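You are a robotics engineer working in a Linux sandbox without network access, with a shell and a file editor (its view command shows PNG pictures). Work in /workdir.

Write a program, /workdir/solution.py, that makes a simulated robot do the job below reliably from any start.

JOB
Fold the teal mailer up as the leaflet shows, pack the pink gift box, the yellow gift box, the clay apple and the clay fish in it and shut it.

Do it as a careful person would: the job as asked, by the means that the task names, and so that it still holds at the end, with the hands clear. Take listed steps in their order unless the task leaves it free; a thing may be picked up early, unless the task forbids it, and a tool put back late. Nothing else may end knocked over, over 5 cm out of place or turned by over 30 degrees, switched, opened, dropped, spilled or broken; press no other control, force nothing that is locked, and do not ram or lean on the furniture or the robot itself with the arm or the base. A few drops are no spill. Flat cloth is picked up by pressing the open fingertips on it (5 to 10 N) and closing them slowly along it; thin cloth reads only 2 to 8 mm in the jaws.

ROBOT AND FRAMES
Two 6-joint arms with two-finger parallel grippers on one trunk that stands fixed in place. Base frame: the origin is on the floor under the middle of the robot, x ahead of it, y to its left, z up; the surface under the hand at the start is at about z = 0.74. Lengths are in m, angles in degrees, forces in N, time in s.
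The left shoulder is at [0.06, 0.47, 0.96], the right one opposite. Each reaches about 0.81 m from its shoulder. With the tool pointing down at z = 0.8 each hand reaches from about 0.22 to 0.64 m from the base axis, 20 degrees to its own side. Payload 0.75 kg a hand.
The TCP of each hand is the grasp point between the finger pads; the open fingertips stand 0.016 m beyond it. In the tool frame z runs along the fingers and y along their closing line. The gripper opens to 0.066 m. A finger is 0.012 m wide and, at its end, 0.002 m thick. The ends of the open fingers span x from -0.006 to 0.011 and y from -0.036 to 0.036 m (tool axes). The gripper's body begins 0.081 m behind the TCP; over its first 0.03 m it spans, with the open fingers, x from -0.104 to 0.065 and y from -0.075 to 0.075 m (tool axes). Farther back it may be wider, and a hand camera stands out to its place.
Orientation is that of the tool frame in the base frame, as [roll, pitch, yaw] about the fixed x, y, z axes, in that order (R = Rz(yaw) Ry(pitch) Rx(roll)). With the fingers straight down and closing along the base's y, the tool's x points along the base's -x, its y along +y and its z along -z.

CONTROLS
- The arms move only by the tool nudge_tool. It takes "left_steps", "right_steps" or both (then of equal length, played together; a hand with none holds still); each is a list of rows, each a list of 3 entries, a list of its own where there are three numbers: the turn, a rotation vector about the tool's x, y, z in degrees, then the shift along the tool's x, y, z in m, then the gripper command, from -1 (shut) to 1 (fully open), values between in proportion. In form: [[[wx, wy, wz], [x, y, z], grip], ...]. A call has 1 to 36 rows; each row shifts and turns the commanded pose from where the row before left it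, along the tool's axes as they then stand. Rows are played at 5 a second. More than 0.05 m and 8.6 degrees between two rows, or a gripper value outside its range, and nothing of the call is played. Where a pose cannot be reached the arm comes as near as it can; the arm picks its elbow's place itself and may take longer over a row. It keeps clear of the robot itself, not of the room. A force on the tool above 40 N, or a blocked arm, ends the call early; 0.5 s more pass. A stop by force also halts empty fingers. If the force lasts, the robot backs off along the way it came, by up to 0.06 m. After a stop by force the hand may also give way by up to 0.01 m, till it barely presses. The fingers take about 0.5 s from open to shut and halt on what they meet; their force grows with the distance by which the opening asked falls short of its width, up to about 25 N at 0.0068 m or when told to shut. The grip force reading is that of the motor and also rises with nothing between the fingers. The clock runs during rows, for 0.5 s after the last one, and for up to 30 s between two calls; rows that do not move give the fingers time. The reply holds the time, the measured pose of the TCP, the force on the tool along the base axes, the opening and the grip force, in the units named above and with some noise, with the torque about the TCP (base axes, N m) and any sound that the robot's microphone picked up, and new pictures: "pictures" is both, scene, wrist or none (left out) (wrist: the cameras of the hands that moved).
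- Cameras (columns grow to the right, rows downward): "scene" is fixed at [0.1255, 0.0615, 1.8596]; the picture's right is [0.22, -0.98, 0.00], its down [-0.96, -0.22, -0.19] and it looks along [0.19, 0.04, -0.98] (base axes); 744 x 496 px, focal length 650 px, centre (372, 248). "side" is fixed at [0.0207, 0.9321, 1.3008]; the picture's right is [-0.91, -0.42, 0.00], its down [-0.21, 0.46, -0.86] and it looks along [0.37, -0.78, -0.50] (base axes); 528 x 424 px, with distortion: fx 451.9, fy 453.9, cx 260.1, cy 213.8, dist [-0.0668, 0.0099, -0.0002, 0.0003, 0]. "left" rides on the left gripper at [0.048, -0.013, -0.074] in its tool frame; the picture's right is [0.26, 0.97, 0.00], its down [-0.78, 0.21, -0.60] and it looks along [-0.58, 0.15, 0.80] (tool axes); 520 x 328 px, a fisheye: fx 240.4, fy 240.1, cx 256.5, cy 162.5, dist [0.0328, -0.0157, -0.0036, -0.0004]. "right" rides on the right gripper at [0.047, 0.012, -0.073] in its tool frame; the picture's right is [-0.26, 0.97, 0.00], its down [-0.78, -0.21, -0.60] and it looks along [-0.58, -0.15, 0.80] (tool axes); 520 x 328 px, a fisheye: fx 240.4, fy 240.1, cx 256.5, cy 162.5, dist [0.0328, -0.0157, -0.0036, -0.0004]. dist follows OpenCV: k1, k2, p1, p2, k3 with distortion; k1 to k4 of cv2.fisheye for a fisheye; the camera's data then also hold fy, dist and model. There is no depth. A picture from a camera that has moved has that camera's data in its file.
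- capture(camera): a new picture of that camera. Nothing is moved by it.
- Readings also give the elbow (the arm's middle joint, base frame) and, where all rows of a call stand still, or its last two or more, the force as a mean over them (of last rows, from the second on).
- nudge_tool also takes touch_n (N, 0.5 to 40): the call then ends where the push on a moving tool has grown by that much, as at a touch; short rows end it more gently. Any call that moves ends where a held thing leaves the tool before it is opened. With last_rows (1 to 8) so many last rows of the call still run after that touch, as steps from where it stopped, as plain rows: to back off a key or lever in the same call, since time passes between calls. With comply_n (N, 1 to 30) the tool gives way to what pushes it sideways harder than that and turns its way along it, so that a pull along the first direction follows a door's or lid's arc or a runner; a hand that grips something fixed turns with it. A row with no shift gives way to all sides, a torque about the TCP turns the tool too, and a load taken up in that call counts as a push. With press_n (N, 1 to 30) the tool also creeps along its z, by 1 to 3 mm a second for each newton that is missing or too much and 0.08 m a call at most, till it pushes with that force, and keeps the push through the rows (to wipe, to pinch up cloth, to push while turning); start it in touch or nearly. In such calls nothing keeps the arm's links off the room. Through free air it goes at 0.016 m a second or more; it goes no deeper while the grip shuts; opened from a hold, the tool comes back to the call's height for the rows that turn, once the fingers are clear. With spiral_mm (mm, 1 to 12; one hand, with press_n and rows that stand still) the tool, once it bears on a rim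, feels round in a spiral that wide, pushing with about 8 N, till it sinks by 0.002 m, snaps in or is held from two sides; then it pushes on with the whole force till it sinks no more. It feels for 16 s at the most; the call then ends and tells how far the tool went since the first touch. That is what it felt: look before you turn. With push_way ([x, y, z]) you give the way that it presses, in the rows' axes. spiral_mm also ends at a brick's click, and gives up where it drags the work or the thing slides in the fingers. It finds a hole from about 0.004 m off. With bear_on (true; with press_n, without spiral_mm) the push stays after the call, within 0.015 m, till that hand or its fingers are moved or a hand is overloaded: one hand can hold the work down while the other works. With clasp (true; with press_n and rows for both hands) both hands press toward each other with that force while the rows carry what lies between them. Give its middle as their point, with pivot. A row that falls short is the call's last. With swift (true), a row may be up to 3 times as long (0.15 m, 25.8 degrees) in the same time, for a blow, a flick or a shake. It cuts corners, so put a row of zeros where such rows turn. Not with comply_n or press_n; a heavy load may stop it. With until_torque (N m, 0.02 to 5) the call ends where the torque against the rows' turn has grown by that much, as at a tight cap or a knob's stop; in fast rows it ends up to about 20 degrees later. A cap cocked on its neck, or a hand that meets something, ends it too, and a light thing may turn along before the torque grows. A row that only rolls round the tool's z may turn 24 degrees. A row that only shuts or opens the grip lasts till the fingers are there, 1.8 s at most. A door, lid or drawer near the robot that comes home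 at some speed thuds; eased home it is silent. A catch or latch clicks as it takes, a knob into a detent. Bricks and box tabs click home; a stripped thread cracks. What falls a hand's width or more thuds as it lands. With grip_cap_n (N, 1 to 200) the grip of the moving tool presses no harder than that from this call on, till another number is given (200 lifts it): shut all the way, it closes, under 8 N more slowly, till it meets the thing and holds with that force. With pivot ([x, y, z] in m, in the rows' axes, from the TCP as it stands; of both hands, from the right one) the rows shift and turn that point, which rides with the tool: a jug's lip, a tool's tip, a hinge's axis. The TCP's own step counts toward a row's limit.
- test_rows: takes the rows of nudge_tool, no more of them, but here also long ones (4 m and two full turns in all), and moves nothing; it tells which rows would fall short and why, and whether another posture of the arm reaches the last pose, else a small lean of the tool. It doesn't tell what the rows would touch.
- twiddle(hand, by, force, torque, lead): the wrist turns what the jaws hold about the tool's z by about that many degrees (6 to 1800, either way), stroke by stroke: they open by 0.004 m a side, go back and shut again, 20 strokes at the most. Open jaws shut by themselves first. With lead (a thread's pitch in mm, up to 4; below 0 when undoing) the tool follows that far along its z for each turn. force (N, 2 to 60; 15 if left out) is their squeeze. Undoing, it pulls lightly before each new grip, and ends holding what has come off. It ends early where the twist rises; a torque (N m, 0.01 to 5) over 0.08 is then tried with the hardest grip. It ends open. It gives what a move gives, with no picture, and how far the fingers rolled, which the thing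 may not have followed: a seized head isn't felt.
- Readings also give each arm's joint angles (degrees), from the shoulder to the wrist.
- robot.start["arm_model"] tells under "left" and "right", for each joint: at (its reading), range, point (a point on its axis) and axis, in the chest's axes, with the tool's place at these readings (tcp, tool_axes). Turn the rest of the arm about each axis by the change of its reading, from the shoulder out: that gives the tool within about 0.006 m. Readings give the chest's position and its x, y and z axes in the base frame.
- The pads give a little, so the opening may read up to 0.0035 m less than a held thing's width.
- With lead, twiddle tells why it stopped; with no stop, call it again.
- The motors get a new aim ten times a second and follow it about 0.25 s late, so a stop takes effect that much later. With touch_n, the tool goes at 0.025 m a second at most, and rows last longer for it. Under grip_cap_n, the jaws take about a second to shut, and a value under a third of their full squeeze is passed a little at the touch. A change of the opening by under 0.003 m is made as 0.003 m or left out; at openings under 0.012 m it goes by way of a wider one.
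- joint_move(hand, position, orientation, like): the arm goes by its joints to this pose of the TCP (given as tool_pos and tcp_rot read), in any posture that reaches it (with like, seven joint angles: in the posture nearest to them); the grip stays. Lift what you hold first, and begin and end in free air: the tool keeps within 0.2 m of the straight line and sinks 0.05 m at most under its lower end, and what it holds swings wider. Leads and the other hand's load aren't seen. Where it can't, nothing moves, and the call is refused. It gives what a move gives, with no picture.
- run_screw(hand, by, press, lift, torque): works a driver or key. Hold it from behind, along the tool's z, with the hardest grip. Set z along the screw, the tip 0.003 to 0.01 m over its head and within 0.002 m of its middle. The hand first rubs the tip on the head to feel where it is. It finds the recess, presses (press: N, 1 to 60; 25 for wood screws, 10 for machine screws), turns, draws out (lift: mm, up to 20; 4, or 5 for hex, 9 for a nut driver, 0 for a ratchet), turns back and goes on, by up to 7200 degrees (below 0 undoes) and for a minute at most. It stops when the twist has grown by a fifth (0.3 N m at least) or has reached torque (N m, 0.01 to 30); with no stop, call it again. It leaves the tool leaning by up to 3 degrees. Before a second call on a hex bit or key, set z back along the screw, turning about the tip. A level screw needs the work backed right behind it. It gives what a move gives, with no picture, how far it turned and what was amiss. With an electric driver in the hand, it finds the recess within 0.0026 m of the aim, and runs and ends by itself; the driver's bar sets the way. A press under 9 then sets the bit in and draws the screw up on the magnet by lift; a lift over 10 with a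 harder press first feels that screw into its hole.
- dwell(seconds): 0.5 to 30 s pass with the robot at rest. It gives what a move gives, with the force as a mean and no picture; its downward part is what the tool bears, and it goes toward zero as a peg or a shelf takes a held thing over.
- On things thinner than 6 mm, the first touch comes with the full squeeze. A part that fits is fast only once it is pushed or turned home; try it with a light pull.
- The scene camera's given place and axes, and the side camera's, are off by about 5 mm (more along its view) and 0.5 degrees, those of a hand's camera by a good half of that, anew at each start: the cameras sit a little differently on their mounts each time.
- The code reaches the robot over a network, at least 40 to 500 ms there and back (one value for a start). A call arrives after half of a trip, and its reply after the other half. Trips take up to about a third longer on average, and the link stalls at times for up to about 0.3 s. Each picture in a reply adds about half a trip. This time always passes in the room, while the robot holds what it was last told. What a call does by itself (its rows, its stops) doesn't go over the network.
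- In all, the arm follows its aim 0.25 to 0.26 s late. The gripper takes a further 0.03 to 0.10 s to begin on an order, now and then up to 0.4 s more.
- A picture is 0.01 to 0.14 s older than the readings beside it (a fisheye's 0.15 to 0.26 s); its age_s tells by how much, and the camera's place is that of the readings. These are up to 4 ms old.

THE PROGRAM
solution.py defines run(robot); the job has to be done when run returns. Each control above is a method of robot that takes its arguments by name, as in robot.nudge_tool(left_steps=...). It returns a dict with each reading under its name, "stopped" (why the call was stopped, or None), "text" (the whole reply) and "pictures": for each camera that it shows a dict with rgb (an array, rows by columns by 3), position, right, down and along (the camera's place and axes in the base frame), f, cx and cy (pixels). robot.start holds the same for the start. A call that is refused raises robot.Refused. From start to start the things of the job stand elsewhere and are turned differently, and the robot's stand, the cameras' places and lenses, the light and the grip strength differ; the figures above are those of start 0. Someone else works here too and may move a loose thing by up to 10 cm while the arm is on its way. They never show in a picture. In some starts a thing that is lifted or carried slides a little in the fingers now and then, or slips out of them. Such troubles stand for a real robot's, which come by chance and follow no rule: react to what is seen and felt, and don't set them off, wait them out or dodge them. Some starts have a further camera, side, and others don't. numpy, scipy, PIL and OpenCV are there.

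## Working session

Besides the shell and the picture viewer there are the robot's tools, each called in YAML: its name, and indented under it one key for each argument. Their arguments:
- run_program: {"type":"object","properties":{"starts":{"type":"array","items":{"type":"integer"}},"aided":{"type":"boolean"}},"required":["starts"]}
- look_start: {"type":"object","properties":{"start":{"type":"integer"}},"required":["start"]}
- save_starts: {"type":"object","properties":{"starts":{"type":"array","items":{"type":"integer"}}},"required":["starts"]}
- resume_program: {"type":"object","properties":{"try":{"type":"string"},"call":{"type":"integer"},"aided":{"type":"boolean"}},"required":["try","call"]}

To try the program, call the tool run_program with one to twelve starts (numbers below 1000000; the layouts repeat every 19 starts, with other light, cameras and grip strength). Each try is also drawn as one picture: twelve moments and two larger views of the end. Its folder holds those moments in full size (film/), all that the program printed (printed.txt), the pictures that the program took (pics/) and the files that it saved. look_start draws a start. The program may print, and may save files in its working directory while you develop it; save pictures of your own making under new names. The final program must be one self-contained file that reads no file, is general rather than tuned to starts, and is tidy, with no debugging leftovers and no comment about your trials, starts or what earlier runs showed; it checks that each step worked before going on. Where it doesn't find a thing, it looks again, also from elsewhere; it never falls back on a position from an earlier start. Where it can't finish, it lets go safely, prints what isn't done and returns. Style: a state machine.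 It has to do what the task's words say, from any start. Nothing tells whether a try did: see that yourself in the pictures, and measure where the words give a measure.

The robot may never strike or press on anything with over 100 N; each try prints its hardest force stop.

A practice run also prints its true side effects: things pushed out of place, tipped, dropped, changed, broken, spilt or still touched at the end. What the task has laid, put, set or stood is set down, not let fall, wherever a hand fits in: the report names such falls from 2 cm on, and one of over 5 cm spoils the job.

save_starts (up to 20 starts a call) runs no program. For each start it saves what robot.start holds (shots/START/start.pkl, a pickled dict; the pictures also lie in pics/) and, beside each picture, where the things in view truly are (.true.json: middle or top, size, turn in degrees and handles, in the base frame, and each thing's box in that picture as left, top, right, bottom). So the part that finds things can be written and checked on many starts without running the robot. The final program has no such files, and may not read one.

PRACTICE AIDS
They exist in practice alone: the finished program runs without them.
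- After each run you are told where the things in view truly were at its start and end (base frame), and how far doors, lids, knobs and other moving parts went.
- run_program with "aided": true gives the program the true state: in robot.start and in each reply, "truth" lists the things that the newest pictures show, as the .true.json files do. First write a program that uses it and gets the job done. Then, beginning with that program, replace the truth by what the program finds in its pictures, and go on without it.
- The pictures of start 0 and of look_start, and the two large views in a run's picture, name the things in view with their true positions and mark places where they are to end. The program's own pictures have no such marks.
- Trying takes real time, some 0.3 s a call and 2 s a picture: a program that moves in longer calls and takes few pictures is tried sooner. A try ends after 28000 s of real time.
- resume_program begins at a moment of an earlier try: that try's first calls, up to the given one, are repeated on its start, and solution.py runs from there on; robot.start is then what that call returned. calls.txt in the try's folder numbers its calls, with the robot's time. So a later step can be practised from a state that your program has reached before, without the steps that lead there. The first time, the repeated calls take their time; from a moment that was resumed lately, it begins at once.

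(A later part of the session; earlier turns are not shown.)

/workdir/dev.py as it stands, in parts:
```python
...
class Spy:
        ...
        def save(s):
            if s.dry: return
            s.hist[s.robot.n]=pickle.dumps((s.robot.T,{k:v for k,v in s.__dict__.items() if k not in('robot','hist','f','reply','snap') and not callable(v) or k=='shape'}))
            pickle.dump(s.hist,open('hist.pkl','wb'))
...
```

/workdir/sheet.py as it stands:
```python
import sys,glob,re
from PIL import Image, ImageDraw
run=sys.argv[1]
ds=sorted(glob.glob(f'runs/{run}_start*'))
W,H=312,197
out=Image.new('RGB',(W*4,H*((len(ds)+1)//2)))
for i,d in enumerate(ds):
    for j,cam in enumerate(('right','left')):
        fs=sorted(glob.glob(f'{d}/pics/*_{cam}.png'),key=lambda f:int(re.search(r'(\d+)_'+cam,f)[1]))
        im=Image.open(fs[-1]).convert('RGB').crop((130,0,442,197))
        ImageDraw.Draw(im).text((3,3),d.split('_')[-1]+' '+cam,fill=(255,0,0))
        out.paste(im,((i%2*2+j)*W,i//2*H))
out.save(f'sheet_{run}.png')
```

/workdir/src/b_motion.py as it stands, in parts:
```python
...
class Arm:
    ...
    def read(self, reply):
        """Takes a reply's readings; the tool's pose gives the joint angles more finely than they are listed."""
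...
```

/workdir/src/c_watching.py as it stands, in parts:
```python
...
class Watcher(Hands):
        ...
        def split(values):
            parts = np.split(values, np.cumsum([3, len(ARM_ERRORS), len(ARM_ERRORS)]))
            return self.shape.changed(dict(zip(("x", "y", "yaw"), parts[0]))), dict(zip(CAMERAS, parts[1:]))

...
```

```bash
cd /workdir && python3 sheet.py 099; for s in 115 116; do echo "== $s"; awk '{printf "%s:%s ", $1, substr($4,1,3)} END {print ""}' runs/099_start$s/calls.txt | fold -w 4000 | head -0; ls runs/099_start$s/pics/*.png | sed 's/.*\///' | sort -n | awk '{printf "%d=%s ", NR-1, $0} END {print ""}' | sed 's/\.png//g' ; done; sed -n 27,62p runs/099_start115/calls.txt | tr '\n' ';'; echo; tail -50 runs/099_start115/calls.txt | tr '\n' ';'
```

```text
== 115
0=000_left 1=000_right 2=000_scene 3=000_side 4=005_scene 5=007_right 6=008_left 7=011_right 8=012_left 9=014_right 10=016_left 11=019_right 12=020_left 13=023_right 14=024_left 15=027_right 16=028_left 17=030_right 18=031_left 19=032_scene 20=035_scene 21=039_left 22=055_left 23=058_right 24=072_right 25=073_left 26=074_scene 27=076_scene 28=079_right 29=094_right 30=098_left 31=112_left 32=116_right 33=130_right 34=139_right 35=140_left 36=141_scene 37=157_right 38=158_left 39=160_right 40=161_left 41=162_scene 42=177_right 43=178_left 44=180_right 45=181_left 46=182_scene 47=196_right 48=197_left 49=199_right 50=200_left 51=201_scene 52=209_right 53=210_left 54=211_scene 55=226_right 56=227_left 57=229_right 58=230_left 59=231_scene 60=244_right 61=245_left 62=248_right 63=249_left 64=250_scene 65=273_right 66=274_left 67=276_right 68=277_left 69=278_scene 70=300_right 71=301_left 72=303_right 73=304_left 74=305_scene 75=328_right 76=329_left 77=331_right 78=332_left 79=333_scene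 80=372_right 81=373_left 82=375_right 83=376_left 84=377_scene 85=395_right 86=396_left 87=398_right 88=399_left 89=400_scene 90=423_right 91=424_left 92=426_right 93=427_left 94=428_scene 95=458_right 96=459_left 97=461_right 98=462_left 99=463_scene 100=466_right 101=479_right 102=482_right 103=483_left 104=484_scene 105=487_right 106=500_right 107=503_right 108=504_left 109=505_scene 110=508_left 111=521_left 112=524_right 113=525_left 114=526_scene 115=529_left 116=542_left 117=545_right 118=546_left 119=547_scene 120=579_right 121=580_left 122=582_right 123=583_left 124=585_right 125=586_left 126=587_scene 127=613_right 128=614_left 129=616_right 130=617_left 131=619_right 132=620_left 133=621_scene 134=638_right 135=639_left 136=641_right 137=642_left 138=644_right 139=645_left 140=646_scene 141=654_right 142=655_left 143=657_right 144=658_left 145=659_scene 
== 116
0=000_left 1=000_right 2=000_scene 3=000_side 4=005_scene 5=007_right 6=008_left 7=011_right 8=012_left 9=014_right 10=016_left 11=019_right 12=020_left 13=022_right 14=023_left 15=026_right 16=027_left 17=029_right 18=030_left 19=031_scene 20=034_scene 21=037_left 22=053_left 23=057_left 24=073_left 25=077_right 26=092_right 27=095_right 28=110_right 29=120_right 30=121_left 31=122_scene 32=138_right 33=139_left 34=141_right 35=142_left 36=143_scene 37=158_right 38=159_left 39=162_right 40=163_left 41=164_scene 42=178_right 43=179_left 44=181_right 45=182_left 46=183_scene 47=191_right 48=192_left 49=193_scene 50=208_right 51=209_left 52=211_right 53=212_left 54=213_scene 55=227_right 56=228_left 57=230_right 58=231_left 59=232_scene 60=255_right 61=256_left 62=258_right 63=259_left 64=260_scene 65=282_right 66=283_left 67=285_right 68=286_left 69=287_scene 70=311_right 71=312_left 72=314_right 73=315_left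 74=316_scene 75=355_right 76=356_left 77=358_right 78=359_left 79=360_scene 80=378_right 81=379_left 82=381_right 83=382_left 84=383_scene 85=406_right 86=407_left 87=409_right 88=410_left 89=411_scene 90=446_right 91=447_left 92=449_right 93=450_left 94=451_scene 95=454_right 96=467_right 97=470_right 98=471_left 99=472_scene 100=475_right 101=488_right 102=491_right 103=492_left 104=493_scene 105=496_left 106=506_right 107=507_left 108=508_scene 109=510_scene 110=513_left 111=526_left 112=529_right 113=530_left 114=531_scene 115=534_left 116=547_left 117=550_right 118=551_left 119=552_scene 120=584_right 121=585_left 122=587_right 123=588_left 124=590_right 125=591_left 126=592_scene 127=618_right 128=619_left 129=621_right 130=622_left 131=624_right 132=625_left 133=626_scene 134=645_right 135=646_left 136=648_right 137=649_left 138=651_right 139=652_left 140=653_scene 
27 49.8 s nudge_tool;28 50.0 s capture;29 54.6 s nudge_tool;30 56.3 s nudge_tool;31 56.5 s capture;32 59.2 s nudge_tool;33 61.2 s nudge_tool;34 66.1 s nudge_tool;35 68.3 s nudge_tool;36 71.5 s nudge_tool;37 72.8 s nudge_tool;38 75.1 s nudge_tool;39 77.0 s nudge_tool;40 79.0 s nudge_tool;41 80.9 s nudge_tool;42 83.4 s nudge_tool;43 83.7 s capture;44 86.6 s nudge_tool;45 88.3 s nudge_tool;46 88.5 s capture;47 91.2 s nudge_tool;48 93.0 s nudge_tool;49 99.3 s nudge_tool;50 101.2 s nudge_tool;51 103.4 s nudge_tool;52 105.3 s nudge_tool;53 107.4 s nudge_tool;54 108.8 s nudge_tool;55 113.9 s nudge_tool;56 114.1 s capture;57 114.5 s capture;58 114.9 s capture;59 119.4 s nudge_tool;60 119.7 s capture;61 122.6 s nudge_tool;62 124.5 s nudge_tool;
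559 1462.1 s nudge_tool;560 1470.1 s nudge_tool;561 1471.0 s nudge_tool;562 1471.2 s capture;563 1471.6 s capture;564 1474.1 s nudge_tool;565 1474.3 s capture;566 1474.7 s capture;567 1477.3 s nudge_tool;568 1477.5 s capture;569 1477.9 s capture;570 1478.3 s capture;571 1486.9 s nudge_tool;572 1491.3 s nudge_tool;573 1496.2 s nudge_tool;574 1500.5 s nudge_tool;575 1503.5 s nudge_tool;576 1506.2 s nudge_tool;577 1508.6 s nudge_tool;578 1509.2 s nudge_tool;579 1511.2 s nudge_tool;580 1513.3 s nudge_tool;581 1514.6 s nudge_tool;582 1516.7 s nudge_tool;583 1518.5 s nudge_tool;584 1526.0 s nudge_tool;585 1527.0 s joint_move;586 1527.9 s joint_move;587 1528.1 s capture;588 1528.5 s capture;589 1531.0 s nudge_tool;590 1531.2 s capture;591 1531.5 s capture;592 1534.2 s nudge_tool;593 1534.4 s capture;594 1534.8 s capture;595 1535.1 s capture;596 1540.1 s nudge_tool;597 1543.6 s nudge_tool;598 1547.2 s nudge_tool;599 1548.9 s nudge_tool;600 1559.6 s dwell;601 1563.2 s nudge_tool;602 1567.7 s nudge_tool;603 1567.9 s capture;604 1568.3 s capture;605 1571.0 s nudge_tool;606 1571.2 s capture;607 1571.5 s capture;608 1571.9 s capture;
```

View /workdir/sheet_099.png

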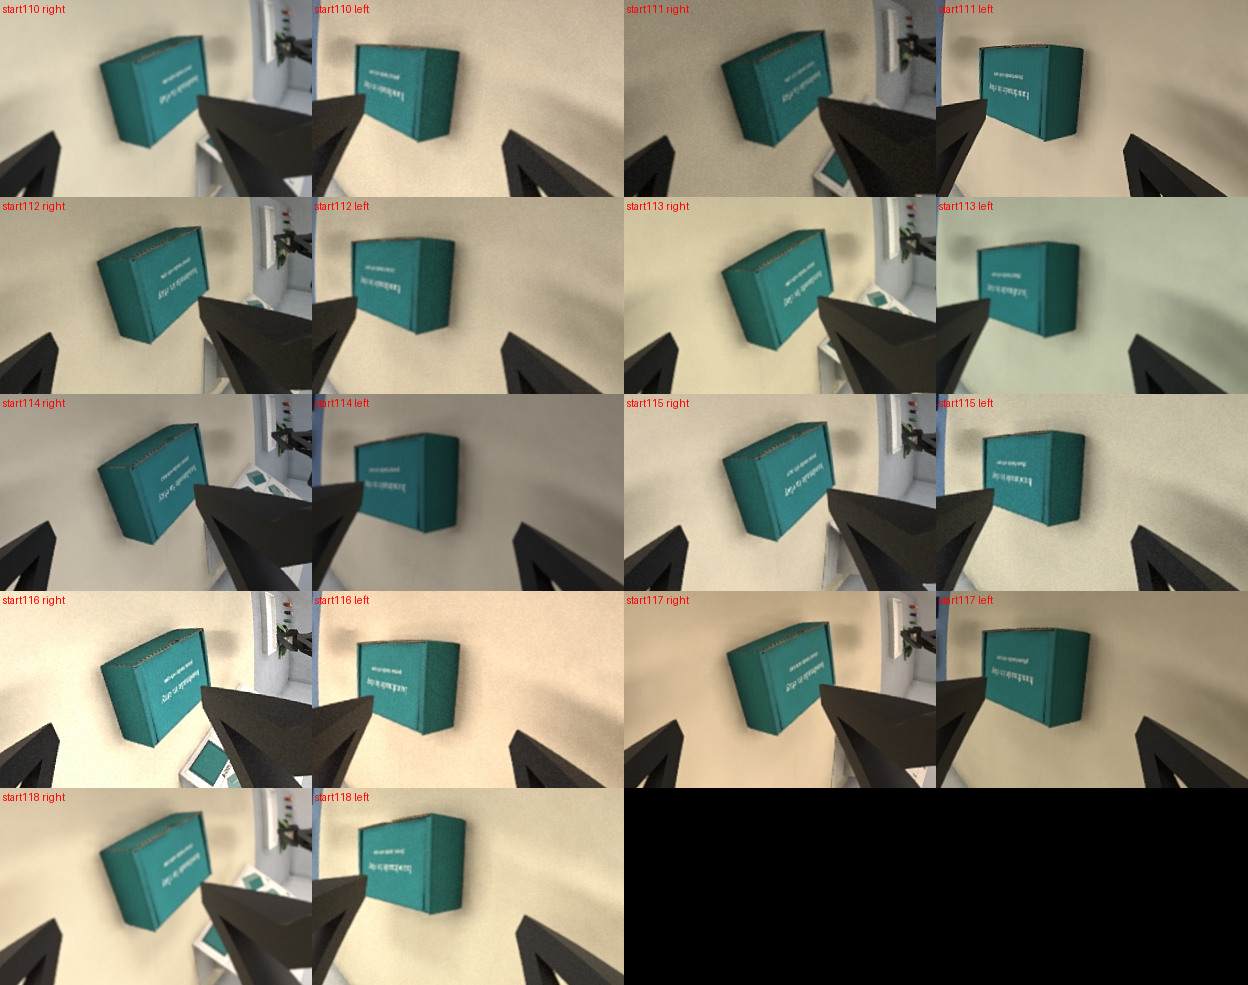

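```bash
cd /workdir && cat > sheet3.py <<'P'
import sys
from PIL import Image, ImageDraw
items=[('115',n) for n in '035_scene 058_right 076_scene 079_right 638_right 641_right 644_right 645_left'.split()]+[('116',n) for n in '493_scene 496_left 510_scene 513_left'.split()]
W,H=400,260
out=Image.new('RGB',(W*4,H*3))
for i,(s,n) in enumerate(items):
    im=Image.open(f'runs/099_start{s}/pics/{n}.png').convert('RGB').resize((W,H))
    ImageDraw.Draw(im).text((3,3),s+' '+n,fill=(255,0,0))
    out.paste(im,(i%4*W,i//4*H))
out.save('s099.png')
P
python3 sheet3.py; python3 - <<'P'
L=open('/workdir/runs/099_start116/calls.txt').read().split('\n')
caps=[i for i,l in enumerate(L) if 'capture' in l]
i=caps[105-4]
print('; '.join(L[i-2:i+16]))
P
```

```text
446 1105.4 s nudge_tool; 447 1107.0 s nudge_tool; 448 1107.1 s capture; 449 1109.6 s nudge_tool; 450 1111.3 s nudge_tool; 451 1117.3 s nudge_tool; 452 1119.1 s nudge_tool; 453 1121.1 s nudge_tool; 454 1122.4 s nudge_tool; 455 1124.4 s nudge_tool; 456 1126.2 s nudge_tool; 457 1131.5 s nudge_tool; 458 1131.6 s capture; 459 1131.8 s capture; 460 1132.0 s capture; 461 1136.1 s nudge_tool; 462 1136.2 s capture; 463 1142.4 s nudge_tool
```

View /workdir/s099.png

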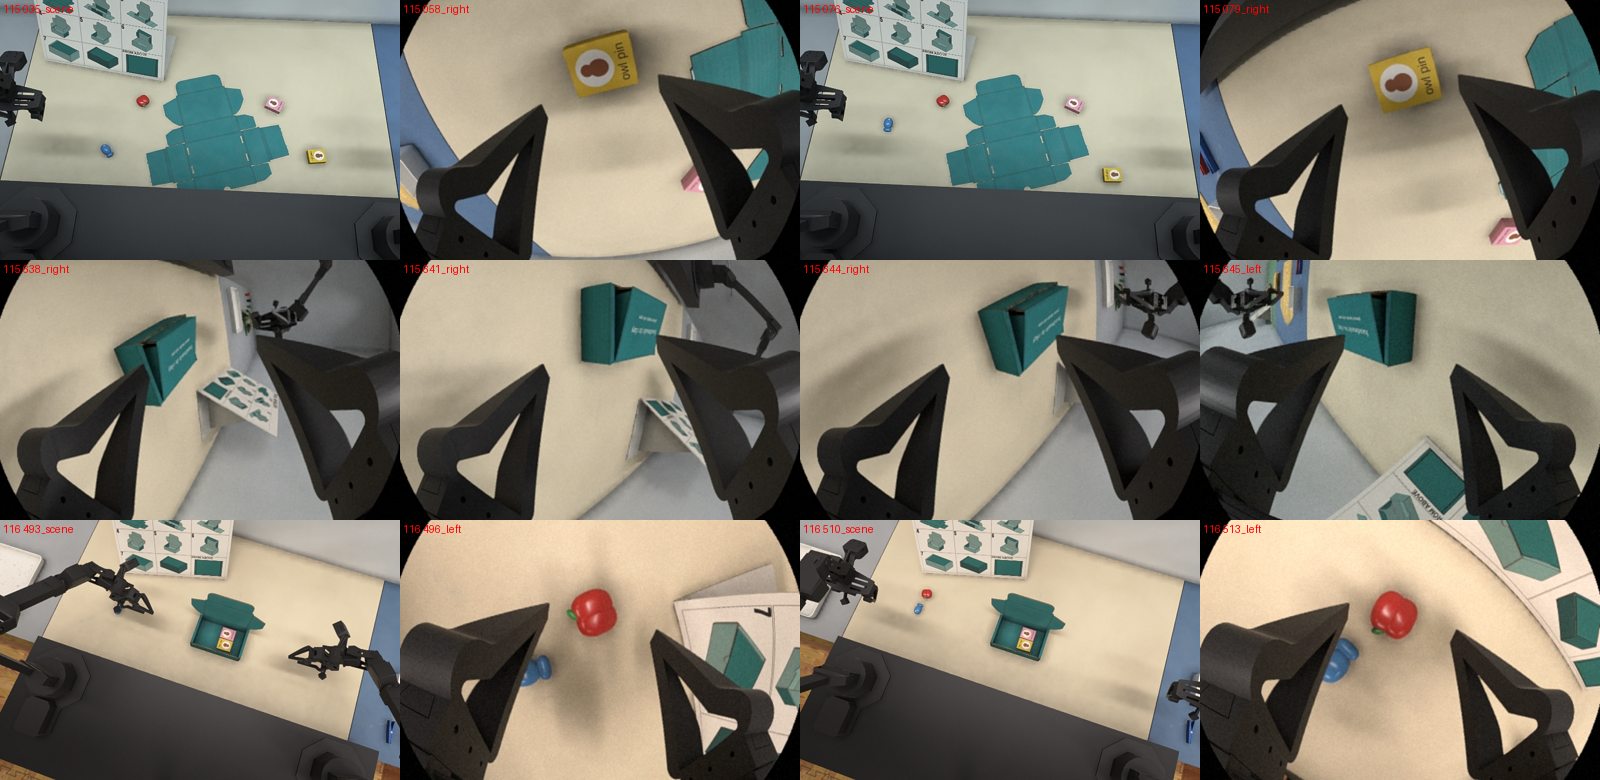

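resume_program:
  try: "098_start100"
  call: 578

```text
start 100: the program ran to its end; ended at 1675 s after 83 calls; force stops 0; side effects: none; picture: runs/100_start100/film.png
truly, at the start (base frame, m): teal mailer middle [0.337, 0.062, 0.741], turned -95.0 degrees; pink gift box middle [0.441, -0.215, 0.749], turned 115.0 degrees; teal mailer inside top [0.341, 0.062, 0.743], turned -95.0 degrees; yellow gift box middle [0.326, -0.275, 0.749], turned -135.0 degrees; clay apple middle [0.236, 0.359, 0.749], turned 95.0 degrees; clay fish middle [0.346, 0.36, 0.75], turned -124.0 degrees; teal mailer right wall top middle [0.323, -0.093, 0.741], turned to 0.0 degrees (shut 90.0, open 0.0); teal mailer right outer wall middle [0.326, -0.06, 0.741], turned to -0.0 degrees (shut 90.0, open 0.0); teal mailer right inner wall middle [0.321, -0.125, 0.741], turned to 0.0 degrees (shut 90.0, open 0.0); teal mailer right back ear middle [0.414, -0.061, 0.741], turned to 0.0 degrees (shut 90.0, open 0.0); teal mailer right front ear middle [0.24, -0.046, 0.741], turned to -0.0 degrees (shut 90.0, open 0.0); teal mailer back wall middle [0.425, 0.055, 0.741], turned to -0.0 degrees (shut 90.0, open 0.0); teal mailer right lid wing middle [0.504, -0.056, 0.741], turned to 0.0 degrees (shut 90.0, open 0.0); teal mailer front wall middle [0.249, 0.07, 0.741], turned to 0.0 degrees (shut 90.0, open 0.0); teal mailer lid middle [0.511, 0.048, 0.741], turned to -0.0 degrees (shut 90.0, open 0.0); teal mailer left inner wall middle [0.353, 0.25, 0.741], turned to 0.0 degrees (shut 90.0, open 0.0)
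truly, at the end (base frame, m): teal mailer middle [0.414, -0.004, 0.741], turned -81.0 degrees; pink gift box middle [0.445, -0.034, 0.752], turned -172.0 degrees; teal mailer inside top [0.418, -0.003, 0.743], turned -81.0 degrees; yellow gift box middle [0.4, -0.035, 0.752], turned 6.0 degrees; clay apple middle [0.443, 0.039, 0.752], turned -50.0 degrees; clay fish middle [0.393, 0.035, 0.753], turned 95.0 degrees; teal mailer left wall top middle [0.399, 0.085, 0.801], turned to 88.1 degrees (shut 90.0, open 0.0); teal mailer left outer wall middle [0.399, 0.088, 0.771], turned to 89.5 degrees (shut 90.0, open 0.0); teal mailer left front ear middle [0.367, 0.08, 0.77], turned to 89.5 degrees (shut 90.0, open 0.0); teal mailer left inner wall middle [0.4, 0.081, 0.772], turned to 91.2 degrees (shut 90.0, open 0.0); teal mailer left lid wing middle [0.402, 0.072, 0.777], turned to 103.2 degrees (shut 90.0, open 0.0); teal mailer left back ear middle [0.431, 0.09, 0.769], turned to 89.5 degrees (shut 90.0, open 0.0); teal mailer lid middle [0.415, -0.004, 0.798], turned to 91.5 degrees (shut 90.0, open 0.0); teal mailer front wall middle [0.355, -0.014, 0.771], turned to 89.4 degrees (shut 90.0, open 0.0); teal mailer tuck flap middle [0.358, -0.013, 0.77], turned to 88.0 degrees (shut 90.0, open 0.0); teal mailer back wall middle [0.472, 0.006, 0.771], turned to 90.8 degrees (shut 90.0, open 0.0)
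truly, parts that move: teal mailer right wall top turns from 90 (shut) to 0 (open) degrees: 0 at the start, 0 to 111.5 on the way, 93.4 at the end; teal mailer right outer wall turns from 90 (shut) to 0 (open) degrees: -0 at the start, -0 to 89.9 on the way, 89.6 at the end; teal mailer right inner wall turns from 90 (shut) to 0 (open) degrees: 0 at the start, 0 to 108.3 on the way, 86.5 at the end; teal mailer right back ear turns from 90 (shut) to 0 (open) degrees: 0 at the start, -1.2 to 148.4 on the way, 89.5 at the end; teal mailer right front ear turns from 90 (shut) to 0 (open) degrees: -0 at the start, -13.4 to 143.4 on the way, 89.5 at the end; teal mailer back wall turns from 90 (shut) to 0 (open) degrees: -0 at the start, -0.3 to 91.3 on the way, 90.8 at the end; teal mailer right lid wing turns from 90 (shut) to 0 (open) degrees: 0 at the start, -18.5 to 172 on the way, 102.9 at the end; teal mailer front wall turns from 90 (shut) to 0 (open) degrees: 0 at the start, 0 to 141.2 on the way, 89.4 at the end
Gave up: survey did not work. Not done: folding the mailer up, packing the pink gift box, packing the yellow gift box, packing the clay apple, packing the clay fish, shutting it.
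```

```bash
cd /workdir && cmp solution.py solution_098.py && cmp solution.py runs/099_start118/solution.py && echo "same as tried"; grep -nE "open\(|pickle|truth|imread|np\.load" solution.py; grep -c interrupted runs/098_start*/printed.txt runs/099_start*/printed.txt | grep -v ':0'
```

```text
same as tried
runs/098_start106/printed.txt:1
runs/098_start109/printed.txt:1
runs/099_start115/printed.txt:2
runs/099_start116/printed.txt:1
```

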